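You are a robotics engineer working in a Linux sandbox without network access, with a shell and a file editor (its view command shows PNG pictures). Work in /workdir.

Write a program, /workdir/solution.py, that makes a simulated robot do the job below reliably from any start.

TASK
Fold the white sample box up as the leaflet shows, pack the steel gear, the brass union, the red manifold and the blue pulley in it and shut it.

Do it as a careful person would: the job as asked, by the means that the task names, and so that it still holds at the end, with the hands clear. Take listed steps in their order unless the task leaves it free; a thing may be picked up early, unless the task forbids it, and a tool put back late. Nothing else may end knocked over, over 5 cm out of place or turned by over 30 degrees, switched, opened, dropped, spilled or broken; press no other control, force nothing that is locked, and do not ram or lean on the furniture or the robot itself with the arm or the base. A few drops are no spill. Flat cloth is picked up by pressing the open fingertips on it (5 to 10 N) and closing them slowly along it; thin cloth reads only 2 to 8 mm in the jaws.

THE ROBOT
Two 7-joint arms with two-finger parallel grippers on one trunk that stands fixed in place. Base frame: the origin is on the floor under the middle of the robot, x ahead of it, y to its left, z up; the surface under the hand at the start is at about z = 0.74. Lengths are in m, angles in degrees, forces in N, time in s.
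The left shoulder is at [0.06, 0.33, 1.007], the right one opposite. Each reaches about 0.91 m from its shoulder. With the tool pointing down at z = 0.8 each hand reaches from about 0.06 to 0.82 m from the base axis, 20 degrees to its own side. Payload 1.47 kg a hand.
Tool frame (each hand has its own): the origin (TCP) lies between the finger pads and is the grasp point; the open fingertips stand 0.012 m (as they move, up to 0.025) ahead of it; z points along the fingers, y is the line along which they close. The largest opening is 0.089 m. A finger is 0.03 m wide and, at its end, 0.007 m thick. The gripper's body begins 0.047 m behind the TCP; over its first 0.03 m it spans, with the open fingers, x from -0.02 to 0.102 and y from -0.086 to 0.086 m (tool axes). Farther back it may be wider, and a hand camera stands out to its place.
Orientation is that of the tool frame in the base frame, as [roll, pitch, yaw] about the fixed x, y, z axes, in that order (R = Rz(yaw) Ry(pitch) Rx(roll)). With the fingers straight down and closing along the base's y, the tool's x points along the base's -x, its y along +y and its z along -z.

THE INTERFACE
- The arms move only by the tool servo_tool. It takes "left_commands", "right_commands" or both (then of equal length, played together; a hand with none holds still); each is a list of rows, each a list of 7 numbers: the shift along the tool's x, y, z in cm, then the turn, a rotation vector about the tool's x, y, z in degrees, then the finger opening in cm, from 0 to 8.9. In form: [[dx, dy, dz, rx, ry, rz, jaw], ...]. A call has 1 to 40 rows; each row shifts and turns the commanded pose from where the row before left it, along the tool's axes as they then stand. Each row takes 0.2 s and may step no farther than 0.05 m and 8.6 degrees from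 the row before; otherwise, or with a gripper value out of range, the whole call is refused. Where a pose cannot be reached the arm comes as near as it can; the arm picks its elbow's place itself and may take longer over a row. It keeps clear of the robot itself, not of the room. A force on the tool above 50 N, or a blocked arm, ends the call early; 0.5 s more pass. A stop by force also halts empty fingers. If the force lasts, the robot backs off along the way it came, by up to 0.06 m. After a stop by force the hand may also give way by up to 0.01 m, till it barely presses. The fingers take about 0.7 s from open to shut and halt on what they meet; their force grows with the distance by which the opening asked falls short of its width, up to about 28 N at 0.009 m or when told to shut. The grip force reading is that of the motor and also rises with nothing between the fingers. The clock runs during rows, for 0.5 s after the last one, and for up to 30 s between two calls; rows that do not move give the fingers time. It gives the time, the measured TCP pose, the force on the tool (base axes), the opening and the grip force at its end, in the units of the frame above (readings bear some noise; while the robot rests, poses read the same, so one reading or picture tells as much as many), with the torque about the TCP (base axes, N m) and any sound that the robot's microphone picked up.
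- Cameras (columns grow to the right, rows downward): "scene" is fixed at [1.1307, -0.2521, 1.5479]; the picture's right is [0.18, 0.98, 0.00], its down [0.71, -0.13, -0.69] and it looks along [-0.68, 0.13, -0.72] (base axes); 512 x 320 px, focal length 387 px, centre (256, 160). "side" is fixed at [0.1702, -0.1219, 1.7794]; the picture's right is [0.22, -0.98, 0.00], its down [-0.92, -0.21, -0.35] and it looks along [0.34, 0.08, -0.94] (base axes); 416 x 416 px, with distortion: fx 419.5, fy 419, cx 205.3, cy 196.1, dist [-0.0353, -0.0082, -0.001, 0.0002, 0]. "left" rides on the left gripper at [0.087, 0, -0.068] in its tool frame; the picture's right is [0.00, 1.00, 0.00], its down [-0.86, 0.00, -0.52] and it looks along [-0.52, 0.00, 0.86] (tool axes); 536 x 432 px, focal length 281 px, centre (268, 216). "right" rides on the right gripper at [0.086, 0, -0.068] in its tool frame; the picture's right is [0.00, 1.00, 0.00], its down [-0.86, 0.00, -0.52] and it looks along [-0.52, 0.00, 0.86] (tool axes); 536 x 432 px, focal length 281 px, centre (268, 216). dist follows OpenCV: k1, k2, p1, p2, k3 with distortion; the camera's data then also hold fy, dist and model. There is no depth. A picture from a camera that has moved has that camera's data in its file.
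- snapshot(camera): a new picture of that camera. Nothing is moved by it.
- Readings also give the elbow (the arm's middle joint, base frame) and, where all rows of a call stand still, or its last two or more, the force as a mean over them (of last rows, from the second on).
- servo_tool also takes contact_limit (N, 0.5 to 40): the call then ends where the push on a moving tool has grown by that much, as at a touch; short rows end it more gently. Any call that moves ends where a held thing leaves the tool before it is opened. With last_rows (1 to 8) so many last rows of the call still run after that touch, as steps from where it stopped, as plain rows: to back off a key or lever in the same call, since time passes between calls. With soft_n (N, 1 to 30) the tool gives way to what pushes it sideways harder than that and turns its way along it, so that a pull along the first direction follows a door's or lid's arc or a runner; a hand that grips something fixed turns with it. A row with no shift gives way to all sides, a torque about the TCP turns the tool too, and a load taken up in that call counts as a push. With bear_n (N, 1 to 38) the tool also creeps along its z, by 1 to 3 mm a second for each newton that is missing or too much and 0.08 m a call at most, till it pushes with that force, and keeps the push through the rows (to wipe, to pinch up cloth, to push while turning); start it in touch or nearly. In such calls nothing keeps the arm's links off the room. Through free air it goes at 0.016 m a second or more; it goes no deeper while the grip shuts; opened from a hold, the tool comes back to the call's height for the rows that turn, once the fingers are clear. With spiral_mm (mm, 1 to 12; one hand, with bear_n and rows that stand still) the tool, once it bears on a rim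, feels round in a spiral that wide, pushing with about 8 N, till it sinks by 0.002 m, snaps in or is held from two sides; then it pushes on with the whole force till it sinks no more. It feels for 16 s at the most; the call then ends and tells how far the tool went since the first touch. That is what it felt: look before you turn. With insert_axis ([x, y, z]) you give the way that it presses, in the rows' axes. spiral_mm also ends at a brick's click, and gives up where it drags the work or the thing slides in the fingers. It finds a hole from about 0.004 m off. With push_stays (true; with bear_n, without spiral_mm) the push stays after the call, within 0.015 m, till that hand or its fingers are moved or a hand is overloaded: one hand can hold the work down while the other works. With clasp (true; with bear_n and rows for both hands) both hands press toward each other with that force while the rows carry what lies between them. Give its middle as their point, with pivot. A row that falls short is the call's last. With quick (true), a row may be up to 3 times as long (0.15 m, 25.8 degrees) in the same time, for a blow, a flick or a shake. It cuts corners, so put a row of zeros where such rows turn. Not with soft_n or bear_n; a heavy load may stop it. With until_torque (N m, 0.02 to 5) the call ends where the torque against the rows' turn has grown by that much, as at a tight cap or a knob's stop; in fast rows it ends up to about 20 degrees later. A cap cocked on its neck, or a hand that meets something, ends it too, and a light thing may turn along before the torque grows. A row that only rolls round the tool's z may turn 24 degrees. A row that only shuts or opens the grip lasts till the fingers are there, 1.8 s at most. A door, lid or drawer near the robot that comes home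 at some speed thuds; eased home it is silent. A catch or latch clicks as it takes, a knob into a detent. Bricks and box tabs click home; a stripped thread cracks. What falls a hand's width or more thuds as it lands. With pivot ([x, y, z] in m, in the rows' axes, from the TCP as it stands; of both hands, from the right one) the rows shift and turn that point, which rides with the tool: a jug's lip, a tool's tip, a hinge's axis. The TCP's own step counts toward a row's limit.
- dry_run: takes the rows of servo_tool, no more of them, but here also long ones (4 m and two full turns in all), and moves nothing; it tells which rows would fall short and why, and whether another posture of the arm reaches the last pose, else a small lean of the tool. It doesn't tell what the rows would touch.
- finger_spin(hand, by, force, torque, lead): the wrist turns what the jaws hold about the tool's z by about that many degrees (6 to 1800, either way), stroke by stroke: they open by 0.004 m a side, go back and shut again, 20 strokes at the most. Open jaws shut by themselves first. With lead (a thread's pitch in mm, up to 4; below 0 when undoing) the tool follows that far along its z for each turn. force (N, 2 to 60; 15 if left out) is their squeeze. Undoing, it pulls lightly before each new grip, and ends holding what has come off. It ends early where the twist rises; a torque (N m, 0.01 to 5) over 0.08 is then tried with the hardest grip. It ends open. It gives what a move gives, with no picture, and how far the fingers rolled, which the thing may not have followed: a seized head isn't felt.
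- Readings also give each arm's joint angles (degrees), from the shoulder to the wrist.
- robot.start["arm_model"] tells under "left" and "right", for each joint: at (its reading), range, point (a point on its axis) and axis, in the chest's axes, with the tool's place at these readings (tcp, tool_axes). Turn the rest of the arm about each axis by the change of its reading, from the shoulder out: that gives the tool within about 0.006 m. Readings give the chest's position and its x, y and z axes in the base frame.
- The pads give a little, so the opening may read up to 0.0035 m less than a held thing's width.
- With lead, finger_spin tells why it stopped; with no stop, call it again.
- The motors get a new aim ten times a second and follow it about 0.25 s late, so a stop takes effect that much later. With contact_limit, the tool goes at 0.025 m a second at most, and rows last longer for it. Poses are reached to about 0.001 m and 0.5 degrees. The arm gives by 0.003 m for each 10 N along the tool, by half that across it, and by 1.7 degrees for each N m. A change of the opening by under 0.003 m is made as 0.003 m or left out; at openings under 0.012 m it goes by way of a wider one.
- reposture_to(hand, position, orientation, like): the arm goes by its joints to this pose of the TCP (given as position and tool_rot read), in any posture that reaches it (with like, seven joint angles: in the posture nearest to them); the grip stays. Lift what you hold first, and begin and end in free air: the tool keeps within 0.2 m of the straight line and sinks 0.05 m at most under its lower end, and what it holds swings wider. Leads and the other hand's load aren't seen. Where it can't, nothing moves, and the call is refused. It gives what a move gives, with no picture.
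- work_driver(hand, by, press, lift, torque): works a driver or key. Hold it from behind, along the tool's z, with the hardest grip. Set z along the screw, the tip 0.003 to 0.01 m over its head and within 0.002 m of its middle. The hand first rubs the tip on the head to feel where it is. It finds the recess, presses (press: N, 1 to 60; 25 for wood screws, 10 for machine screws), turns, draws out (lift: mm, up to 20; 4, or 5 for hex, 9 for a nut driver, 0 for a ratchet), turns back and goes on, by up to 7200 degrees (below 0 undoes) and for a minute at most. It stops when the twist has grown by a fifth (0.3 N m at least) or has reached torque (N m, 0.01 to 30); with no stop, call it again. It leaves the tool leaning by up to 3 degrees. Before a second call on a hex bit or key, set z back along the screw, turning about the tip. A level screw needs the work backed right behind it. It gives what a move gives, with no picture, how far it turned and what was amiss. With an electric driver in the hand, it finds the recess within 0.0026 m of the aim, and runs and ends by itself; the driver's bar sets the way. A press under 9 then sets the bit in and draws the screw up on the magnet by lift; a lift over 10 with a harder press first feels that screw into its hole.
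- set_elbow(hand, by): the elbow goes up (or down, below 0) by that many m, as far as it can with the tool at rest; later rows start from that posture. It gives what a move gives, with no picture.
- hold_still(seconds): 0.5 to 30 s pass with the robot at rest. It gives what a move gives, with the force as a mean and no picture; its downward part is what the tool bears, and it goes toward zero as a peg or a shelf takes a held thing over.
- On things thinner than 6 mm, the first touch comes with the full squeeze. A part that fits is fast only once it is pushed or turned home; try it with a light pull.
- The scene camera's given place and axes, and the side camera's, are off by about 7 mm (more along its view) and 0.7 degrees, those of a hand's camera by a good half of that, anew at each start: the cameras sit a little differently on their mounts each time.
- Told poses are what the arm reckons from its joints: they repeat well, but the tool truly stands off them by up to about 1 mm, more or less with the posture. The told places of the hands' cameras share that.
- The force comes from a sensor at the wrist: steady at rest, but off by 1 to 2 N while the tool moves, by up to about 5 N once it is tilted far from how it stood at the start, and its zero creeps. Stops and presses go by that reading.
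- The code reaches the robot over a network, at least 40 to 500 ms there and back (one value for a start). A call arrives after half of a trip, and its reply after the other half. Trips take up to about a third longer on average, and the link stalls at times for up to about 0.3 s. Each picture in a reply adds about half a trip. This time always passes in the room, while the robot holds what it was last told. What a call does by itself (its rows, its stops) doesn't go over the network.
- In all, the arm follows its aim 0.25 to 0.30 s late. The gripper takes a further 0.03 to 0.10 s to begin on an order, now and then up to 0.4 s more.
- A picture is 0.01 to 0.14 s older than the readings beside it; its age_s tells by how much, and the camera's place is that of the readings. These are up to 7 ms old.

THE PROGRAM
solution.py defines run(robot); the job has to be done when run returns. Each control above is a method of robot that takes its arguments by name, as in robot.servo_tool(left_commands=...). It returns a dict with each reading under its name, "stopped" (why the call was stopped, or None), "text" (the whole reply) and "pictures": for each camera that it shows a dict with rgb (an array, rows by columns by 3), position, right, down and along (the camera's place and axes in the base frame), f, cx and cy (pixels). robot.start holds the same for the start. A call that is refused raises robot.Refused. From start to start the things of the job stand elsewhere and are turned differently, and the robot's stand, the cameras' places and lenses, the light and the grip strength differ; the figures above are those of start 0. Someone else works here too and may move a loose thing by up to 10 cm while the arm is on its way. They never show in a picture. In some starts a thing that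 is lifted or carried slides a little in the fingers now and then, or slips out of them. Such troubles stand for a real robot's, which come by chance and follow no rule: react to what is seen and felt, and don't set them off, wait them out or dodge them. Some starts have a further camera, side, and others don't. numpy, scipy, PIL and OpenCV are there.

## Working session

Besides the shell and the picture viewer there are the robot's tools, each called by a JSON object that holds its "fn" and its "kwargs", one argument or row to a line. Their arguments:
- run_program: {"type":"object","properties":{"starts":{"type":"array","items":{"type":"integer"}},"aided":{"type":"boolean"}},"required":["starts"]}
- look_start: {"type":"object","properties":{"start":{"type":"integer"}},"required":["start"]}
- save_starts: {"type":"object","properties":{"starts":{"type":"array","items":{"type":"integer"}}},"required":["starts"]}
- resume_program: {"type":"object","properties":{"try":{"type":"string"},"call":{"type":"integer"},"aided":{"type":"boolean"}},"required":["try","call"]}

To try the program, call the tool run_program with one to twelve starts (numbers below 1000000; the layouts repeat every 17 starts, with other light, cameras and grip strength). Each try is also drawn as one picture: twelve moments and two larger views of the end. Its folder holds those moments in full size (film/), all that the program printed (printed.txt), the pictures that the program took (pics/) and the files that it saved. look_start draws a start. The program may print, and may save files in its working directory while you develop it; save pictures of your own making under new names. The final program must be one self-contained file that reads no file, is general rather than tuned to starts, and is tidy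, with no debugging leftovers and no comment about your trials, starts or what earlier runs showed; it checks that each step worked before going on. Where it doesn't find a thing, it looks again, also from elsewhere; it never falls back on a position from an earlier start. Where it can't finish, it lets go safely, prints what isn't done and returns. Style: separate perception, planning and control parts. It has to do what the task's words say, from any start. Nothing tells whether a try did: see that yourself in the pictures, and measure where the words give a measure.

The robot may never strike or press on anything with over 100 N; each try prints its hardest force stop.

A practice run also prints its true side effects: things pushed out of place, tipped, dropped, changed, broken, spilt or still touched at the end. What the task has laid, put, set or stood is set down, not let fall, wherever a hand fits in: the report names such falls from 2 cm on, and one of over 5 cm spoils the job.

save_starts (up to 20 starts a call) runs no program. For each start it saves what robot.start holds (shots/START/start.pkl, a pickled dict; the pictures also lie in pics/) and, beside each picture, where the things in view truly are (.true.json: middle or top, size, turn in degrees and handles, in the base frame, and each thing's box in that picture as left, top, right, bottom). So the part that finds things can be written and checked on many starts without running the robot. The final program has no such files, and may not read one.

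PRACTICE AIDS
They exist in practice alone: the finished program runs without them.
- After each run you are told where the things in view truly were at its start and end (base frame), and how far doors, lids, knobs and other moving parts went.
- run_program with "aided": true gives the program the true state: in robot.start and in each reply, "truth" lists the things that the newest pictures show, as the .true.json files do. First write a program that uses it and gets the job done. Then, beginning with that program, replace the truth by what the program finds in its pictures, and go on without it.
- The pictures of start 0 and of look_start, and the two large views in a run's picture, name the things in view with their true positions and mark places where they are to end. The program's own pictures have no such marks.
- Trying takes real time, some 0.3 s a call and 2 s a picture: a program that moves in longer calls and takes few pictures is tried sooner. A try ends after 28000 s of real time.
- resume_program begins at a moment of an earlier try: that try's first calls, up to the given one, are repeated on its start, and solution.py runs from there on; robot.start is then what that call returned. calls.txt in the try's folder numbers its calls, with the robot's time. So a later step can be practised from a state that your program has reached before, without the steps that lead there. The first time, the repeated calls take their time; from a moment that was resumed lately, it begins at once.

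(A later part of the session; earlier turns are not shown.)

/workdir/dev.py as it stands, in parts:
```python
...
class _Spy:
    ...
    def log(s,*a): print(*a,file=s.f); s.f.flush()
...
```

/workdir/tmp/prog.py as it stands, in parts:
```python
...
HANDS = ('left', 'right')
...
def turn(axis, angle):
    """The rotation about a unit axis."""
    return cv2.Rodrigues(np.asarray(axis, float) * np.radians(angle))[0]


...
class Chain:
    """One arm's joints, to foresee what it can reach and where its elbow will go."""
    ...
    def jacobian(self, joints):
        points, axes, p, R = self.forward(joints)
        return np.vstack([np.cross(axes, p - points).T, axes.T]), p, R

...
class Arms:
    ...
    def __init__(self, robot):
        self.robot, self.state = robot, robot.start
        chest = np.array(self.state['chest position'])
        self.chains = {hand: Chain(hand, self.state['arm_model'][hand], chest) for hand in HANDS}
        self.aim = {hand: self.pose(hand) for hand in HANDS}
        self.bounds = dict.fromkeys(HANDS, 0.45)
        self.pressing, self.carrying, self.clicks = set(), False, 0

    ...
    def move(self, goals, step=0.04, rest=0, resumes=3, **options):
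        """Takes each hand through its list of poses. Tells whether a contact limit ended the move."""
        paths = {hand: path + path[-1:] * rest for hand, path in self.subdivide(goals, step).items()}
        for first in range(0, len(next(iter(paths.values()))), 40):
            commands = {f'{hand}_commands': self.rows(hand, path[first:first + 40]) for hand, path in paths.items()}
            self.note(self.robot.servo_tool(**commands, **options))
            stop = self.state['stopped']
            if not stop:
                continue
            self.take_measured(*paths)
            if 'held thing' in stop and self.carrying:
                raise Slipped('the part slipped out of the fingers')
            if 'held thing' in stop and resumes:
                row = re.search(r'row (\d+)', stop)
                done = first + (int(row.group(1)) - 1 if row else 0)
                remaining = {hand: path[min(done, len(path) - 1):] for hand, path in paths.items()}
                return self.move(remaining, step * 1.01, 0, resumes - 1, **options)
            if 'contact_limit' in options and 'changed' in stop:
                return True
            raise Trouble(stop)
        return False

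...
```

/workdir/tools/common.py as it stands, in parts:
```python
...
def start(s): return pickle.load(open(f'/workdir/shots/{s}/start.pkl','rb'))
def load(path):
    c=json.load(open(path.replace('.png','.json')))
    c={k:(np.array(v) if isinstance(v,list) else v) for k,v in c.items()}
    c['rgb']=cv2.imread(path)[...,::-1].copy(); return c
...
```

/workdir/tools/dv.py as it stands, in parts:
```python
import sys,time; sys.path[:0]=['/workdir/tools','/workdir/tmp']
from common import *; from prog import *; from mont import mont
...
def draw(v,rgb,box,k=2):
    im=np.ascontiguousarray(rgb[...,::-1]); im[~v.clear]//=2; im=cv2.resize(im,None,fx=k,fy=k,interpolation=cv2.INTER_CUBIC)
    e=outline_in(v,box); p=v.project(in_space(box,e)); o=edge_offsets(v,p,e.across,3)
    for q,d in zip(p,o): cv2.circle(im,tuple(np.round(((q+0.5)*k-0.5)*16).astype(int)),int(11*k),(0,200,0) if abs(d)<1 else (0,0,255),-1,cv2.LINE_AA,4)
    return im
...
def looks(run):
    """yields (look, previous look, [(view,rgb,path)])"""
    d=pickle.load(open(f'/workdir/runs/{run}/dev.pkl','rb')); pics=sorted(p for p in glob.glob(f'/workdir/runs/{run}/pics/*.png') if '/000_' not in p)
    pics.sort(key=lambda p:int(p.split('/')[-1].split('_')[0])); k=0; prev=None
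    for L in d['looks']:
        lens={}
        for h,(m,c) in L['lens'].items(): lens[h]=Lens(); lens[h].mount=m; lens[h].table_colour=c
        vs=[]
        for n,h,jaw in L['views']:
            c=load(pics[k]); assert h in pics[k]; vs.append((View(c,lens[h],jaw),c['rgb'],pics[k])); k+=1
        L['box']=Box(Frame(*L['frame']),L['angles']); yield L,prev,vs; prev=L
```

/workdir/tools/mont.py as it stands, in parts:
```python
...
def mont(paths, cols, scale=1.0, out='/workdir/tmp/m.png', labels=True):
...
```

View /workdir/runs/043_start4/film.png

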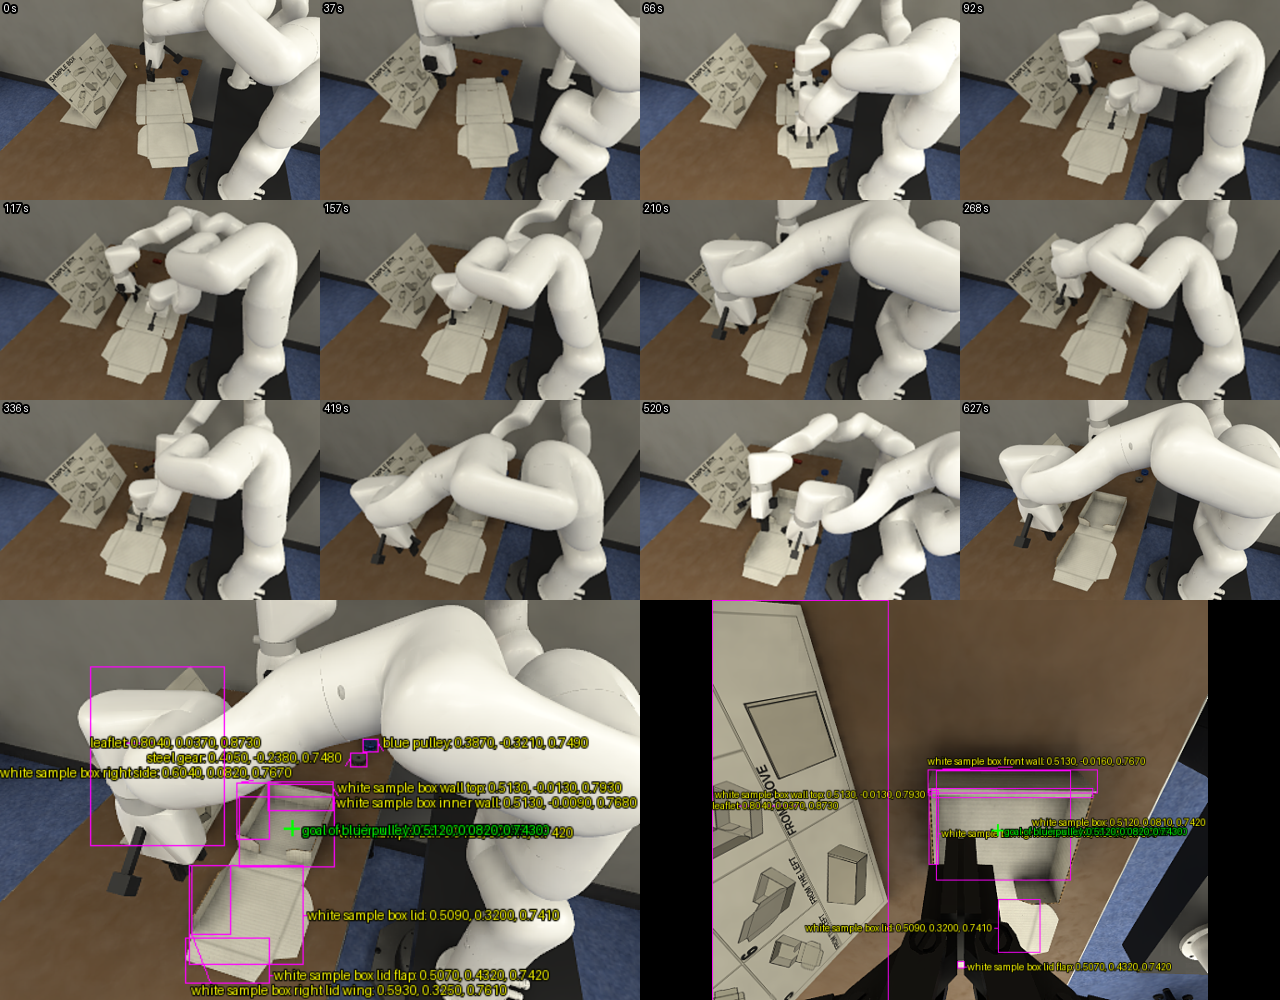

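```bash
cd /workdir; ls runs/042_start17 runs/043_start4; grep -n "hold_down" runs/042_start17/log.txt | sed -E 's/ [a-zA-Z]+[~=]-?[0-9]+//g' | cut -c1-170; echo; grep -n "hold_down" runs/043_start4/log.txt | sed -E 's/ [a-zA-Z]+[~=]-?[0-9]+//g' | cut -c1-170 | head -40
```

```text
runs/042_start17:
calls.txt
dev.pkl
film
film.png
log.txt
pics
printed.txt
solution.py

runs/043_start4:
calls.txt
dev.pkl
film
film.png
log.txt
pics
printed.txt
solution.py
49:37 80 touch<hold_down  |l [-30.1 29.3 9.6] F[-0.4 0.1 1.8] w0 o0 s38 | 466 35 -3.0  STOP stopped in row 1 (left hand): the force on the tool changed by as much as was 
50:38 81 bear<hold_down  |l [-29.8 29.4 8.9] F[-5.2 1.9 17.4] w0 o0 s38 | 466 35 -3.0  
51:39 82 bear<hold_down  |l [-29.8 29.5 8.8] F[-5.6 1.8 31.0] w0 o0 s37 | 466 35 -3.0  
52:40 83 bear<hold_down  |l [-29.8 29.5 8.7] F[-7.6 1.4 34.0] w0 o0 s37 | 466 35 -3.0  
53:41 84 bear<hold_down  |l [-29.8 29.4 8.8] F[-7.5 -0.7 33.9] w0 o0 s37 | 466 35 -3.0  
54:42 86 hold_down<hold  |l [-29.7 29.4 8.8] F[-7.3 -0.7 33.8] w0 o0 s38 | 466 35 -3.0  
78:62 115 touch<hold_down  |l [-30.4 29.4 9.5] F[-0.9 -0.1 1.4] w0 o0 s38 | 463 35 -4.0 STOP stopped in row 1 (left hand): the force on the tool changed by as much as was
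79:63 116 bear<hold_down  |l [-30.4 29.4 8.9] F[-3.8 0.5 16.0] w0 o0 s38 | 463 35 -4.0 
80:64 117 bear<hold_down  |l [-30.4 29.4 8.7] F[-7.1 2.4 31.8] w0 o0 s38 | 463 35 -4.0 
81:65 118 bear<hold_down  |l [-30.3 29.4 8.8] F[-7.7 1.1 34.3] w0 o0 s38 | 463 35 -4.0 
82:66 119 bear<hold_down  |l [-30.3 29.3 8.8] F[-6.4 -0.2 33.4] w0 o0 s38 | 463 35 -4.0 
83:67 121 hold_down<hold  |l [-31.3 29.2 8.7] F[-7.3 -0.0 35.9] w0 o0 s38 | 464 35 -4.0 
117:98 180 touch<hold_down  |l [28.9 30.4 9.6] F[-0.1 -0.3 0.9] w0 o0 s62 | 462 34 -5.0 STOP stopped in row 1 (left hand): the force on the tool changed by as much as was
118:99 180 bear<hold_down  |l [29.4 30.0 8.9] F[-4.3 1.0 15.0] w0 o0 s62 | 462 34 -5.0 
119:100 182 bear<hold_down  |l [28.4 29.9 8.7] F[-6.8 2.8 30.2] w0 o0 s62 | 463 34 -5.0 
120:101 183 bear<hold_down  |l [28.2 30.1 8.6] F[4.7 -3.0 26.3] w0 o0 s61 | 463 34 -5.0 
121:102 184 bear<hold_down  |l [29.2 30.2 8.4] F[3.0 0.4 32.7] w0 o0 s61 | 462 34 -5.0 
122:103 186 hold_down<hold  |l [29.2 30.1 8.4] F[3.0 0.7 32.8] w0 o0 s61 | 462 34 -5.0 
153:131 238 touch<hold_down  |l [-0.9 40.5 8.9] F[-1.3 0.1 1.2] w0 o0 s47 | 465 34 -4.0 STOP stopped in row 1 (left hand): the force on the tool changed by as much as was
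154:132 239 bear<hold_down  |l [-0.4 40.4 8.6] F[-4.2 2.1 11.5] w0 o0 s48 | 465 34 -4.0 
155:133 240 bear<hold_down  |l [-0.5 40.4 8.5] F[-1.3 -0.3 13.1] w0 o0 s47 | 465 34 -4.0 
156:134 241 bear<hold_down  |l [-0.5 40.4 8.5] F[-1.2 -0.2 13.1] w0 o0 s47 | 465 34 -4.0 
157:135 242 bear<hold_down  |l [-0.5 40.3 8.5] F[-0.7 0.6 14.6] w0 o0 s47 | 465 34 -4.0 
158:136 244 hold_down<hold  |l [-0.5 40.3 8.5] F[-0.9 0.7 14.8] w0 o0 s47 | 465 34 -4.0 
182:157 285 touch<hold_down  |r [1.6 -41.7 9.0] F[0.6 -0.8 1.1] w0 o228 s54 | 465 35 -5.0 STOP stopped in row 1 (right hand): the force on the tool changed by as much as 
183:158 286 bear<hold_down  |r [1.0 -41.2 8.6] F[-2.2 -2.0 10.1] w0 o228 s54 | 466 35 -5.0 
184:159 287 bear<hold_down  |r [1.1 -41.2 8.6] F[-2.1 -1.9 12.9] w0 o228 s54 | 466 35 -5.0 
185:160 288 bear<hold_down  |r [1.0 -41.2 8.7] F[-0.0 0.3 13.0] w0 o228 s53 | 466 35 -5.0 
186:161 289 bear<hold_down  |r [1.1 -41.2 8.6] F[-0.8 -0.1 14.7] w0 o228 s53 | 466 35 -5.0 
187:162 291 hold_down<hold  |r [1.1 -41.2 8.6] F[-0.8 -0.4 14.7] w0 o228 s53 | 466 35 -5.0 
211:183 332 touch<hold_down  |l [-0.3 49.4 9.0] F[-0.8 0.4 1.1] w0 o0 s48 | 466 35 -5.0 STOP stopped in row 1 (left hand): the force on the tool changed by as much as was
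212:184 333 bear<hold_down  |l [-0.9 49.0 8.5] F[-4.6 1.5 16.0] w0 o0 s48 | 467 35 -5.0 
213:185 334 bear<hold_down  |l [-0.8 49.0 8.1] F[-7.8 1.8 30.2] w0 o0 s48 | 467 35 -5.0 
214:186 335 bear<hold_down  |l [-0.9 49.1 8.1] F[-2.3 2.5 29.0] w0 o0 s47 | 467 35 -5.0 
215:187 336 bear<hold_down  |l [-0.9 49.0 8.1] F[-1.7 4.3 32.2] w0 o0 s47 | 467 35 -5.0 
216:188 338 hold_down<hold  |l [-0.7 48.9 8.1] F[-2.6 4.6 34.6] w0 o0 s47 | 467 35 -5.0 
268:237 424 touch<hold_down  |r [-30.3 213.3 7.1] F[1.0 -0.7 1.3] w0 o339 s43 | 466 34 -5.0 STOP stopped in row 1 (right hand): the force on the tool changed by as much a
269:238 426 bear<hold_down  |r [-29.2 213.4 6.0] F[-1.1 -3.9 9.5] w0 o338 s42 | 466 35 -5.0 
270:239 427 bear<hold_down  |r [-29.2 213.4 5.7] F[-2.2 -5.6 18.7] w0 o337 s42 | 466 35 -5.0 
271:240 428 bear<hold_down  |r [-29.4 213.7 5.5] F[-6.3 -5.9 25.6] w0 o335 s41 | 466 35 -5.0 
272:241 429 bear<hold_down  |r [-29.3 213.7 5.4] F[-5.8 -3.5 27.8] w0 o334 s41 | 466 35 -5.0 
273:242 431 hold_down<hold  |r [-29.3 213.8 5.4] F[-7.5 -7.0 33.2] w0 o334 s41 | 466 35 -5.0 
304:270 492 touch<hold_down  |r [28.1 213.8 7.2] F[0.4 -0.9 0.9] w0 o311 s60 | 467 36 -5.0 STOP stopped in row 1 (right hand): the force on the tool changed by as much as
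305:271 493 bear<hold_down  |r [27.6 214.2 5.8] F[-1.3 -2.5 8.1] w0 o311 s60 | 469 37 -5.0 
306:272 494 bear<hold_down  |r [28.1 213.8 5.3] F[-2.2 -3.8 15.8] w0 o311 s60 | 469 38 -5.0 
307:273 495 bear<hold_down  |r [28.1 213.9 4.9] F[1.5 -1.6 20.7] w0 o310 s61 | 469 38 -5.0 
308:274 496 bear<hold_down  |r [28.0 213.9 4.8] F[4.0 -2.0 24.9] w0 o310 s61 | 469 38 -5.0 
309:275 498 hold_down<hold  |r [28.0 213.9 4.6] F[-0.2 -7.7 33.4] w0 o309 s61 | 469 38 -5.0 
338:301 553 touch<hold_down  |r [27.8 214.0 7.2] F[0.1 -0.7 1.7] w0 o297 s57 | 474 37 -5.0 STOP stopped in row 1 (right hand): the force on the tool changed by as much as
339:302 554 bear<hold_down  |r [27.7 213.9 5.8] F[-0.7 -2.3 9.2] w0 o298 s57 | 475 38 -5.0 
340:303 555 bear<hold_down  |r [27.3 213.4 5.3] F[-3.0 -4.7 16.7] w0 o297 s57 | 476 39 -5.0 
341:304 556 bear<hold_down  |r [27.2 213.2 5.3] F[1.6 -0.4 21.1] w0 o295 s58 | 476 39 -5.0 
342:305 557 bear<hold_down  |r [27.2 213.2 5.2] F[1.7 -3.3 26.7] w0 o295 s58 | 476 39 -5.0 
343:306 559 hold_down<hold  |r [27.2 213.3 5.1] F[-1.5 -8.1 34.1] w0 o295 s58 | 476 39 -5.0 
372:332 624 touch<hold_down  |r [0.4 212.6 5.0] F[0.0 -1.2 1.6] w0 o287 s64 | 478 39 -5.0 STOP stopped in row 1 (right hand): the force on the tool changed by as much as 
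373:333 625 bear<hold_down  |r [0.2 213.1 4.2] F[-1.2 -4.0 9.4] w0 o287 s64 | 478 39 -5.0 
374:334 626 bear<hold_down  |r [0.3 213.3 3.8] F[-3.3 -5.2 17.9] w0 o286 s64 | 478 39 -5.0 
375:335 627 bear<hold_down  |r [-0.1 212.7 3.8] F[-3.6 -9.1 25.3] w0 o286 s63 | 479 40 -5.0 
376:336 628 bear<hold_down  |r [0.0 212.7 3.8] F[-1.6 -7.3 27.7] w0 o286 s64 | 479 40 -5.0 
377:337 630 hold_down<hold  |r [0.0 212.7 3.7] F[-3.8 -11.1 33.4] w0 o285 s64 | 479 40 -5.0 
405:362 673 touch<hold_down  |r [-0.7 18.0 4.9] F[0.3 -1.8 1.8] w0 o165 s62 | 479 40 -5.0 STOP stopped in row 1 (right hand): the force on the tool changed by as much as 
406:363 674 bear<hold_down  |r [-0.5 18.5 3.8] F[-1.7 -3.0 12.8] w0 o165 s62 | 480 41 -5.0 
407:364 675 bear<hold_down  |r [-0.4 18.5 3.5] F[-4.0 -5.6 25.7] w0 o164 s61 | 480 41 -5.0 
408:365 676 bear<hold_down  |r [-0.4 18.6 3.5] F[-1.7 1.8 25.5] w0 o163 s61 | 480 41 -5.0 
409:366 677 bear<hold_down  |r [-0.4 18.5 3.6] F[-0.4 2.7 29.4] w0 o162 s61 | 480 41 -5.0 
410:367 679 hold_down<hold  |r [-0.4 18.5 3.5] F[-2.0 0.9 33.3] w0 o162 s61 | 480 41 -5.0 
429:383 715 touch<hold_down  |r [-0.1 19.2 4.6] F[0.4 -1.2 1.7] w0 o213 s63 | 480 41 -5.0 STOP stopped in row 1 (right hand): the force on the tool changed by as much as 
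430:384 716 bear<hold_down  |r [-0.2 19.0 3.7] F[-3.4 -3.7 12.2] w0 o213 s63 | 481 42 -5.0 
431:385 717 bear<hold_down  |r [-1.1 18.9 3.3] F[-4.6 -4.9 23.7] w0 o212 s63 | 482 42 -5.0 
432:386 718 bear<hold_down  |r [-1.2 18.9 3.4] F[-0.5 1.9 24.2] w0 o210 s62 | 482 42 -5.0 
433:387 719 bear<hold_down  |r [-1.2 18.8 3.3] F[-1.6 2.1 29.1] w0 o209 s62 | 482 42 -5.0 
434:388 721 hold_down<hold  |r [-1.2 18.9 3.4] F[-2.4 1.3 31.1] w0 o209 s62 | 482 42 -5.0 
516:459 870 touch<hold_down  |r [1.2 -93.6 54.4] F[0.4 -1.8 1.6] w0 o171 s51 | 481 40 -5.0 STOP stopped in row 1 (right hand): the force on the tool changed by as much as
517:460 871 bear<hold_down  |r [1.3 -93.3 54.1] F[-4.1 -2.8 10.4] w0 o172 s51 | 481 40 -5.0 
518:461 872 bear<hold_down  |r [1.2 -93.4 54.2] F[-1.0 0.2 11.5] w0 o171 s51 | 481 40 -5.0 
519:462 873 bear<hold_down  |r [1.3 -93.4 54.2] F[-0.8 -1.0 13.3] w0 o171 s51 | 481 40 -5.0 
520:463 874 bear<hold_down  |r [1.2 -93.4 54.1] F[-0.1 -0.3 14.5] w0 o171 s50 | 481 40 -5.0 
521:464 876 hold_down<hold  |r [1.2 -93.4 54.1] F[-1.0 -0.9 16.4] w0 o171 s50 | 481 40 -5.0 

50:37 93 touch<hold_down  |l [-29.0 29.1 9.5] F[-0.2 0.2 0.9] w0 o0 s39 | 479 43 2.0  STOP stopped in row 1 (left hand): the force on the tool changed by as much as was a
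51:38 95 hold_down<hold  |l [-29.7 28.7 8.4] F[-10.0 5.1 34.1] w0 o0 s39 | 480 43 2.0  
52:39 97 hold_down<hold  |l [-29.6 28.7 8.5] F[-7.9 1.7 36.2] w0 o0 s39 | 480 43 2.0  
53:40 100 hold_down<hold  |l [-29.6 28.7 8.5] F[-6.7 -1.6 34.6] w0 o0 s39 | 480 43 2.0  
85:69 159 touch<hold_down  |l [29.2 28.1 9.8] F[0.1 0.3 1.5] w0 o0 s62 | 480 43 2.0 STOP stopped in row 1 (left hand): the force on the tool changed by as much as was ask
86:70 161 hold_down<hold  |l [28.8 27.8 8.7] F[-10.7 5.6 34.0] w0 o0 s62 | 481 43 2.0 
87:71 163 hold_down<hold  |l [28.8 27.8 8.8] F[-3.1 0.8 36.1] w0 o0 s61 | 481 43 2.0 
88:72 166 hold_down<hold  |l [28.7 27.8 8.7] F[4.9 -1.9 32.9] w0 o0 s60 | 481 43 2.0 
117:98 221 touch<hold_down  |l [-0.6 42.2 8.6] F[0.0 0.4 0.5] w0 o0 s47 | 480 44 2.0 STOP stopped in row 1 (left hand): the force on the tool changed by as much as was as
118:99 223 hold_down<hold  |l [-0.7 42.0 8.2] F[-5.6 3.4 15.6] w0 o0 s48 | 481 44 2.0 
119:100 225 hold_down<hold  |l [-0.6 42.0 8.4] F[0.2 -1.1 13.9] w0 o0 s47 | 481 44 2.0 
143:121 272 touch<hold_down  |r [-0.2 -41.4 8.7] F[-0.0 -0.3 0.5] w0 o139 s57 | 480 45 1.0 STOP stopped in row 1 (right hand): the force on the tool changed by as much as
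144:122 274 hold_down<hold  |r [-0.6 -41.3 8.1] F[-5.0 -2.9 15.1] w0 o140 s58 | 481 46 2.0 
145:123 276 hold_down<hold  |r [-0.6 -41.3 8.1] F[-1.0 -0.1 15.4] w0 o139 s57 | 481 46 2.0 
169:144 322 touch<hold_down  |l [0.2 50.3 8.6] F[0.0 0.3 0.9] w0 o0 s47 | 482 46 2.0 STOP stopped in row 1 (left hand): the force on the tool changed by as much as was as
170:145 324 hold_down<hold  |l [0.2 51.1 8.2] F[-11.1 4.2 34.5] w0 o0 s48 | 483 45 2.0 
171:146 326 hold_down<hold  |l [0.3 51.0 8.2] F[-3.3 4.1 34.0] w0 o0 s47 | 483 45 2.0 
172:147 329 hold_down<hold  |l [0.4 50.9 8.2] F[-0.0 4.5 32.4] w0 o0 s46 | 483 45 2.0 
223:195 425 touch<hold_down  |r [-31.0 214.2 6.4] F[0.4 0.6 1.1] w0 o249 s60 | 483 45 1.0 STOP stopped in row 1 (right hand): the force on the tool changed by as much as 
224:196 427 hold_down<hold  |r [-31.4 213.7 5.1] F[-6.0 -11.2 33.2] w0 o249 s59 | 486 50 1.0 
225:197 429 hold_down<hold  |r [-31.4 213.6 5.1] F[-4.2 -3.2 34.3] w0 o247 s59 | 486 50 1.0 
226:198 431 hold_down<hold  |r [-31.4 213.7 5.2] F[-4.8 -1.0 33.8] w0 o246 s59 | 486 50 1.0 
256:225 496 touch<hold_down  |r [33.1 214.4 6.7] F[0.6 0.4 0.7] w0 o259 s52 | 486 50 2.0 STOP stopped in row 1 (right hand): the force on the tool changed by as much as w
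257:226 499 hold_down<hold  |r [33.5 214.6 4.5] F[-8.7 -10.1 34.1] w0 o259 s52 | 490 55 2.0 
258:227 502 hold_down<hold  |r [32.6 214.9 5.9] F[0.6 0.1 2.1] w0 o254 s54 | 491 55 2.0 STOP stopped in row 9 (right hand): the arm was blocked (hand on something outside
273:238 524 touch<hold_down  |r [30.0 215.5 7.0] F[0.9 0.8 0.7] w0 o259 s48 | 491 56 2.0 STOP stopped in row 1 (right hand): the force on the tool changed by as much as w
274:239 526 hold_down<hold  |r [26.4 215.8 4.7] F[-8.9 -9.1 33.5] w0 o260 s48 | 495 61 1.0 
275:240 529 hold_down<hold  |r [26.6 215.9 5.9] F[-0.5 -0.3 2.1] w0 o253 s50 | 495 61 1.0 STOP stopped in row 8 (right hand): the arm was blocked (hand on something outsi
291:252 554 touch<hold_down  |r [27.0 216.0 6.7] F[0.4 0.2 0.3] w0 o284 s49 | 495 61 1.0 STOP stopped in row 1 (right hand): the force on the tool changed by as much as w
292:253 556 hold_down<hold  |r [27.2 215.5 4.4] F[-8.7 -9.9 34.0] w0 o284 s48 | 500 67 1.0 
293:254 559 hold_down<hold  |r [27.2 215.9 5.6] F[-0.5 0.3 1.6] w0 o281 s51 | 500 67 1.0 STOP stopped in row 9 (right hand): the arm was blocked (hand on something outsid
308:265 582 touch<hold_down  |r [27.8 214.2 6.8] F[0.7 0.9 0.8] w0 o282 s43 | 500 68 1.0 STOP stopped in row 1 (right hand): the force on the tool changed by as much as w
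309:266 584 hold_down<hold  |r [28.1 214.5 4.6] F[-8.8 -8.4 32.6] w0 o283 s41 | 506 74 1.0 
310:267 587 hold_down<hold  |r [27.9 214.2 5.7] F[-0.3 -0.2 2.2] w0 o276 s47 | 506 74 1.0 STOP stopped in row 8 (right hand): the arm was blocked (hand on something outsi
325:278 610 touch<hold_down  |r [27.9 211.7 6.7] F[0.7 0.5 0.2] w0 o287 s34 | 506 74 1.0 STOP stopped in row 1 (right hand): the force on the tool changed by as much as w
326:279 612 hold_down<hold  |r [29.0 210.8 4.6] F[-9.7 -7.6 33.0] w0 o292 s28 | 512 81 1.0 
327:280 615 hold_down<hold  |r [29.3 210.9 5.9] F[-0.4 0.3 1.5] w0 o277 s43 | 512 81 1.0 STOP stopped in row 8 (right hand): the arm was blocked (hand on something outsid
```

```bash
cd /workdir; ls old tmp | head -60; grep -l "def hold_down" -r . --include=*.py 2>/dev/null
```

```text
old:
lib1.py
steps1.py

tmp:
a.py
b.py
e.py
m.png
m1.png
m2.png
m3.png
prog.py
t1.py
t2.py
t3.py
./src/3_control.py
./solution.py
./tmp/prog.py
./runs/043_start4/solution.py
./runs/043_start5/solution.py
./runs/042_start8/solution.py
./runs/043_start0/solution.py
./runs/042_start2/solution.py
./runs/042_start13/solution.py
./runs/041_start5/solution.py
./runs/043_start15/solution.py
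./runs/043_start6/solution.py
./runs/043_start2/solution.py
./runs/043_start11/solution.py
./runs/043_start7/solution.py
./runs/043_start1/solution.py
./runs/042_start15/solution.py
./runs/042_start9/solution.py
./runs/041_start0/solution.py
./runs/043_start8/solution.py
./runs/043_start3/solution.py
./runs/043_start10/solution.py
./runs/042_start17/solution.py
```

```bash
cd /workdir; cat tools/py; cat tools/common.py | head -50; cat > tmp/fitc.py <<'EOF'
import re,glob,pickle,numpy as np,sys
sys.path.insert(0,'/workdir/tmp')
from prog import *
from scipy.optimize import nnls, least_squares
st=pickle.load(open('/workdir/shots/0/start.pkl','rb'))
chains={h:Chain(h,st['arm_model'][h],np.array(st['chest position'])) for h in HANDS}
D=[]
for run in sorted(glob.glob('/workdir/runs/04[123]_*')):
    try: q=pickle.load(open(run+'/dev.pkl','rb'))['q']
    except Exception as e: print(run,e); continue
    F={}
    for l in open(run+'/log.txt'):
        m=re.match(r'(\d+) \d+ (\S+)',l)
        if not m: continue
        yaw=re.search(r'\| -?\d+ -?\d+ (-?[\d.]+)',l)
        for h,f in re.findall(r'\|([lr]) \[[^]]*\] F\[([^]]*)\]',l):
            F[int(m.group(1)),h]=(turn(Z,float(yaw.group(1)))@np.array(f.split(),float),'STOP' in l)
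    for a,b in zip(q,q[1:]):
        if b[1] not in('bear','pry'): continue
        for h in HANDS:
            k=b[3]
            if h+'_commands' not in k or (a[0],h[0]) not in F or (b[0],h[0]) not in F: continue
            if F[b[0],h[0]][1] or F[a[0],h[0]][1] or 'bear_n' in a[3]: continue
            rows=np.array(k[h+'_commands'])
            if abs(rows[:,3:6]).max()>0.01 or abs(rows[:,:3].sum(0)).max()>1.0: continue
            R=Rotation.from_euler('xyz',a[2][h][1],degrees=True).as_matrix()
            dc=R@rows[:,:3].sum(0)/100; dm=np.subtract(b[2][h][0],a[2][h][0]); dF=F[b[0],h[0]][0]-F[a[0],h[0]][0]
            if np.linalg.norm(dF)<3 or np.linalg.norm(dm)>0.003: continue
            D.append((h,np.array(b[2][h][3]),dm-dc,dF,b[1],b[2][h][2]))
print(len(D))
A=[];y=[]
for h,q,d,dF,_,jaw in D:
    J,p,R=chains[h].jacobian(q); Jv=J[:3]
    cols=[Jv[:,j]*(Jv[:,j]@dF) for j in range(7)]+[dF,R[:,2]*(R[:,2]@dF)]
    A.append(np.array(cols).T); y.append(d)
A=np.vstack(A); y=np.concatenate(y)
for sel in ([0,1,2,3,4,5,6,7,8],[0,1,2,3,4,5,6],[0,1,2,3,4,5,6,7]):
    c,_=nnls(A[:,sel],y); r=y-A[:,sel]@c
    print(sel,np.round(c*1000,3),'rms mm',1000*r.std(),'of',1000*y.std())
pickle.dump(D,open('/workdir/tmp/D.pkl','wb'))
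EOF
tools/py tmp/fitc.py
```

```text
#!/bin/bash
PYTHONPATH=$PYTHONPATH:/workdir/tools exec python3 "$@"
import json,glob,pickle,numpy as np,cv2
def truth(s):
    T={}
    for f in glob.glob(f'/workdir/shots/{s}/pics/*.true.json'):
        for t in json.load(open(f))['things']: T[t['name']]=t
    return T
def start(s): return pickle.load(open(f'/workdir/shots/{s}/start.pkl','rb'))
def load(path):
    c=json.load(open(path.replace('.png','.json')))
    c={k:(np.array(v) if isinstance(v,list) else v) for k,v in c.items()}
    c['rgb']=cv2.imread(path)[...,::-1].copy(); return c
def proj(c,P):
    P=P-c['position']; z=P@c['along']; x=(P@c['right'])/z; y=(P@c['down'])/z
    if 'dist' in c:
        k1,k2,p1,p2,k3=c['dist']; r=x*x+y*y; g=1+k1*r+k2*r*r+k3*r**3
        x,y=x*g+2*p1*x*y+p2*(r+2*x*x),y*g+p1*(r+2*y*y)+2*p2*x*y
    return c['cx']+c['f']*x,c['cy']+c.get('fy',c['f'])*y
403
[0, 1, 2, 3, 4, 5, 6, 7, 8] [7.36000000e-01 8.81000000e-01 1.29400000e+00 1.37000000e+00
 0.00000000e+00 1.07800000e+00 7.77006021e+06 1.77000000e-01
 8.60000000e-02] rms mm 0.4578251429143843 of 2.4946933725317133
[0, 1, 2, 3, 4, 5, 6] [8.20000000e-01 1.79800000e+00 1.54600000e+00 8.53000000e-01
 2.82400000e+00 2.40000000e+00 3.99472614e+07] rms mm 0.827006643148422 of 2.4946933725317133
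[0, 1, 2, 3, 4, 5, 6, 7] [7.90000000e-01 1.00600000e+00 1.08400000e+00 1.26200000e+00
 0.00000000e+00 5.82000000e-01 4.16411794e+06 2.37000000e-01] rms mm 0.4678075258228384 of 2.4946933725317133
```

```bash
cd /workdir; cut -c1-250 runs/043_start6/log.txt; grep -n "## look\|^## [a-z]*ing\|## spot" runs/043_start5/log.txt | cut -c1-200 | head -40
```

```text
## cwd /workdir/runs/043_start6
1 2 reposture<travel  |l [-177.1 -112.7 328.6] F[-0.2 -0.1 0.2] w89 o0 s32 | 599 55 -25.0  
2 4 reposture<travel  |r [-18.5 -488.7 313.7] F[0.1 0.2 -0.1] w89 o29 s35 | 599 55 -25.0  
3 13 travel<views_from  |l [-193.8 178.5 315.9] F[0.0 -0.5 -0.4] w0 o0 s67 |r [21.9 -296.8 301.3] F[0.0 0.0 0.1] w0 o1 s73 | 599 55 -25.0  
4 18 travel<views_from  |l [-197.4 236.8 298.1] F[0.0 0.0 -0.1] w0 o0 s76 |r [30.1 -253.1 297.4] F[0.0 0.2 0.0] w0 o-0 s80 | 599 55 -25.0  
5 snap left
6 snap right
7 22 travel<views_from  |r [-45.6 -89.6 298.2] F[-0.2 0.1 -0.2] w0 o52 s82 | 599 55 -25.0  
8 snap right
9 31 travel<views_from  |r [17.3 -221.9 298.5] F[-0.1 0.0 -0.2] w0 o5 s63 | 599 55 -25.0  
10 snap right
11 39 travel<views_from  |l [-144.4 122.6 298.3] F[-0.2 0.0 0.0] w0 o0 s78 | 599 55 -25.0  
12 snap left
   agreement 1.00
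## parts gear [-0.2, 1.2] 0 fit 0.94; union [0.8, 1.1] 1 fit 0.81; manifold [0.5, 1.0] 0 fit 0.92; pulley [0.8, 1.0] 0 fit 0.92;
## look 599 54 -24.4 err 0.0 -0.8 0.6 
13 49 travel<park_left  |l [-11.0 344.8 242.2] F[-0.2 -0.2 0.2] w0 o0 s21 | 599 55 -25.0   left hand out of reach, approached as far as the arm can: row 20 (row 20: the arm is stretched; short by 0.004 m and 1.0 degrees)
14 51 wait<travel  | 599 55 -25.0  
## Stopped: the left hand does not get to its place. Not done: laying the blank ready, folding the sides up, turning the ears in, locking the front wall, creasing the wings and the flap, lifting the lid, packing the parts, shutting the lid.
## t 51 calls 14 real 109 
15:## look 558 53 -26.0 err -0.9 -1.0 0.0 
17:## spot [0.47 0.04 0.74] 0 edge 0.356 {'right': np.float32(-0.464), 'left': np.float32(0.7560001)}
22:## look 558 53 -26.0 err -0.8 -0.6 -0.0 
43:## look 485 42 -3.9 err 0.6 -0.3 0.1 
61:## look 473 40 -0.5 err 0.5 -0.9 -0.5 
95:## look 475 39 -0.9 err 0.3 -1.3 0.1 fS 95/94 fBE -39/~-39 fFE -39/-39
128:## look 478 39 -0.9 err 0.8 -0.4 0.1 fS 94/94 fBE -38/~-39 fFE -40/-39 NS 85/94 NBE -34/~-38 NFE -36/-38
153:## look 479 39 -0.9 err -0.1 -0.5 0.1 fS 94/94 fBE -38/~-39 fFE -39/-39 NS 85/97 NBE -40/~-45 NFE -43/-45
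177:## look 482 40 -1.1 err 0.2 -0.4 -0.1 fS 94/94 fBE -38/~-39 fFE -40/-39 NS 97/97 NBE -44/~-45 NFE -47/-45
205:## look 507 57 13.7 err 0.4 -1.2 -0.3 fS 87/~86 fBE -39/-39 fFE 89/87 NS 97/97 NBE -44/~-45 NFE 84/-2
233:## look 535 48 -0.1 err 0.1 -0.2 -0.1 fS 87/86 fBE 84/~84 fFE 90/87 NS 98/97 NBE 84/~-4 NFE 84/-2
289:## look 537 46 -0.4 err 0.5 -1.3 -0.4 FW 1/0 WT 13/17 IW 9/4 fS 87/86 fBE 84/~84 fFE 93/86 NS 98/97 NBE 84/~-4 NFE 90/-2
335:## look 541 44 -0.5 err 0.1 -1.2 0.5 FW 1/0 WT 16/18 IW 6/4 fS 87/86 fBE 84/~84 fFE 92/86 NS 98/97 NBE 84/~-4 NFE 89/-2
381:## look 543 43 -0.7 err -0.0 -1.3 0.3 FW 1/0 WT 13/18 IW 8/4 fS 87/86 fBE 83/~84 fFE 93/85 NS 98/97 NBE 84/~-4 NFE 90/-2
427:## look 546 41 -0.9 err 0.6 -1.1 0.1 FW 1/0 WT 14/18 IW 9/4 fS 87/86 fBE 83/~84 fFE 93/85 NS 97/97 NBE 84/~-4 NFE 90/-2
473:## look 548 39 -1.0 err 0.1 -0.9 -0.0 FW 1/0 WT 13/18 IW 9/4 fS 87/86 fBE 83/~84 fFE 93/85 NS 97/97 NBE 84/~-4 NFE 89/-2
```

```bash
cd /workdir; cat tools/dv.py tools/mont.py tools/ed.py; for s in 5 10; do grep -n "## look\|^## [a-z]*ing\|## spot" runs/043_start$s/log.txt | cut -c1-200 | sed -n 1,12p; done
```

```text
import sys,time; sys.path[:0]=['/workdir/tools','/workdir/tmp']
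from common import *; from prog import *; from mont import mont
np.set_printoptions(precision=2,suppress=True,linewidth=200)
def draw(v,rgb,box,k=2):
    im=np.ascontiguousarray(rgb[...,::-1]); im[~v.clear]//=2; im=cv2.resize(im,None,fx=k,fy=k,interpolation=cv2.INTER_CUBIC)
    e=outline_in(v,box); p=v.project(in_space(box,e)); o=edge_offsets(v,p,e.across,3)
    for q,d in zip(p,o): cv2.circle(im,tuple(np.round(((q+0.5)*k-0.5)*16).astype(int)),int(11*k),(0,200,0) if abs(d)<1 else (0,0,255),-1,cv2.LINE_AA,4)
    return im
def tmap(t):
    im=np.dstack([(t.room_distances<0)*255,(t.edge_distances>0)*120,(t.edge_distances>0)*160]).astype('u1'); return np.ascontiguousarray(im.transpose(1,0,2)[::-1,::-1])
def looks(run):
    """yields (look, previous look, [(view,rgb,path)])"""
    d=pickle.load(open(f'/workdir/runs/{run}/dev.pkl','rb')); pics=sorted(p for p in glob.glob(f'/workdir/runs/{run}/pics/*.png') if '/000_' not in p)
    pics.sort(key=lambda p:int(p.split('/')[-1].split('_')[0])); k=0; prev=None
    for L in d['looks']:
        lens={}
        for h,(m,c) in L['lens'].items(): lens[h]=Lens(); lens[h].mount=m; lens[h].table_colour=c
        vs=[]
        for n,h,jaw in L['views']:
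            c=load(pics[k]); assert h in pics[k]; vs.append((View(c,lens[h],jaw),c['rgb'],pics[k])); k+=1
        L['box']=Box(Frame(*L['frame']),L['angles']); yield L,prev,vs; prev=L
import sys, cv2, numpy as np
def mont(paths, cols, scale=1.0, out='/workdir/tmp/m.png', labels=True):
    ims=[]
    for p in paths:
        im=cv2.imread(p) if isinstance(p,str) else p
        if im is None: continue
        im=cv2.resize(im,None,fx=scale,fy=scale,interpolation=cv2.INTER_CUBIC if scale>1 else cv2.INTER_AREA)
        if labels and isinstance(p,str):
            cv2.putText(im,'/'.join(p.split('/')[-3:]),(3,12),cv2.FONT_HERSHEY_SIMPLEX,0.4,(0,255,255),1)
        ims.append(im)
    h=max(i.shape[0] for i in ims); w=max(i.shape[1] for i in ims)
    rows=(len(ims)+cols-1)//cols
    M=np.zeros((rows*h,cols*w,3),np.uint8)
    for k,i in enumerate(ims):
        r,c=divmod(k,cols); M[r*h:r*h+i.shape[0],c*w:c*w+i.shape[1]]=i
    cv2.imwrite(out,M)
if __name__=='__main__':
    mont(sys.argv[4:],int(sys.argv[2]),float(sys.argv[3]),sys.argv[1])
import glob
def rep(old,new,count=1):
    hits=[(f,open(f).read()) for f in sorted(glob.glob('/workdir/src/*.py'))]
    hits=[(f,s) for f,s in hits if old in s]
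    assert len(hits)==1 and (count==0 or hits[0][1].count(old)==count),(len(hits),[s.count(old) for f,s in hits],old[:80])
    f,s=hits[0]; open(f,'w').write(s.replace(old,new))
def between(start,end,new):
    hits=[(f,open(f).read()) for f in sorted(glob.glob('/workdir/src/*.py'))]
    hits=[(f,s) for f,s in hits if start in s]
    assert len(hits)==1 and hits[0][1].count(start)==1,(len(hits),start)
    f,s=hits[0]; i=s.index(start); j=s.index(end,i+len(start)) if end else len(s); open(f,'w').write(s[:i]+new+s[j:])
15:## look 558 53 -26.0 err -0.9 -1.0 0.0 
17:## spot [0.47 0.04 0.74] 0 edge 0.356 {'right': np.float32(-0.464), 'left': np.float32(0.7560001)}
22:## look 558 53 -26.0 err -0.8 -0.6 -0.0 
43:## look 485 42 -3.9 err 0.6 -0.3 0.1 
61:## look 473 40 -0.5 err 0.5 -0.9 -0.5 
95:## look 475 39 -0.9 err 0.3 -1.3 0.1 fS 95/94 fBE -39/~-39 fFE -39/-39
128:## look 478 39 -0.9 err 0.8 -0.4 0.1 fS 94/94 fBE -38/~-39 fFE -40/-39 NS 85/94 NBE -34/~-38 NFE -36/-38
153:## look 479 39 -0.9 err -0.1 -0.5 0.1 fS 94/94 fBE -38/~-39 fFE -39/-39 NS 85/97 NBE -40/~-45 NFE -43/-45
177:## look 482 40 -1.1 err 0.2 -0.4 -0.1 fS 94/94 fBE -38/~-39 fFE -40/-39 NS 97/97 NBE -44/~-45 NFE -47/-45
205:## look 507 57 13.7 err 0.4 -1.2 -0.3 fS 87/~86 fBE -39/-39 fFE 89/87 NS 97/97 NBE -44/~-45 NFE 84/-2
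233:## look 535 48 -0.1 err 0.1 -0.2 -0.1 fS 87/86 fBE 84/~84 fFE 90/87 NS 98/97 NBE 84/~-4 NFE 84/-2
289:## look 537 46 -0.4 err 0.5 -1.3 -0.4 FW 1/0 WT 13/17 IW 9/4 fS 87/86 fBE 84/~84 fFE 93/86 NS 98/97 NBE 84/~-4 NFE 90/-2
15:## look 515 127 -14.8 err 0.3 -2.5 0.2 
23:## spot [0.47 0.04 0.74] 0 edge 0.356 {'right': np.float32(-0.468), 'left': np.float32(0.7560001)}
41:## look 516 127 -14.9 err 0.5 -2.4 0.1 
61:## look 475 44 -1.2 err 1.5 -2.0 -0.2 
98:## look 477 43 -1.7 err 1.5 -1.9 0.3 fS 95/95 fBE -38/~-39 fFE -40/-39
130:## look 479 42 -1.6 err 1.5 -2.9 0.4 fS 94/94 fBE -39/~-39 fFE -40/-39 NS 86/94 NBE -34/~-37 NFE -35/-37
155:## look 485 42 -1.1 err 1.7 -2.7 -0.1 fS 95/94 fBE -39/~-39 fFE -40/-39 NS 97/97 NBE -44/~-45 NFE -47/-45
183:## look 512 81 11.2 err 1.1 -2.2 0.2 fS 86/~86 fBE -38/~-39 fFE 86/87 NS 97/97 NBE -43/~-45 NFE 84/3
211:## look 549 51 -1.1 err 0.8 -1.5 -0.1 fS 87/86 fBE 81/~84 fFE 86/87 NS 97/97 NBE 84/~2 NFE 84/3
267:## look 552 49 -1.2 err 1.5 -2.2 -0.2 FW 2/1 WT 6/2 IW 8/16 fS 88/88 fBE 81/~83 fFE 92/85 NS 87/87 NBE 84/~2 NFE 90/3
313:## look 556 47 -1.4 err 0.8 -1.8 -0.4 FW 3/1 WT 6/2 IW 8/17 fS 88/88 fBE 81/~83 fFE 92/85 NS 86/86 NBE 84/~2 NFE 90/3
359:## look 559 45 -1.4 err 0.8 -2.2 0.6 FW 2/1 WT 6/2 IW 8/17 fS 88/88 fBE 81/~83 fFE 92/85 NS 86/86 NBE 84/~1 NFE 90/3
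```

```bash
cd /workdir; cat > tmp/a.py <<'EOF'
from dv import *
ims=[]
for run,ks in (('043_start5',(5,6,8)),('043_start10',(4,))):
    for k,(L,prev,vs) in enumerate(looks(run)):
        if k in ks:
            print(run,k,L['n'],len(vs))
            for v,rgb,p in vs[-2:]: ims.append(draw(v,rgb,L['box'],1.5))
mont(ims,2,0.9)
EOF
tools/py tmp/a.py
```

```text
043_start5 5 107 4
043_start5 6 129 4
043_start5 8 173 4
043_start10 4 109 4
```

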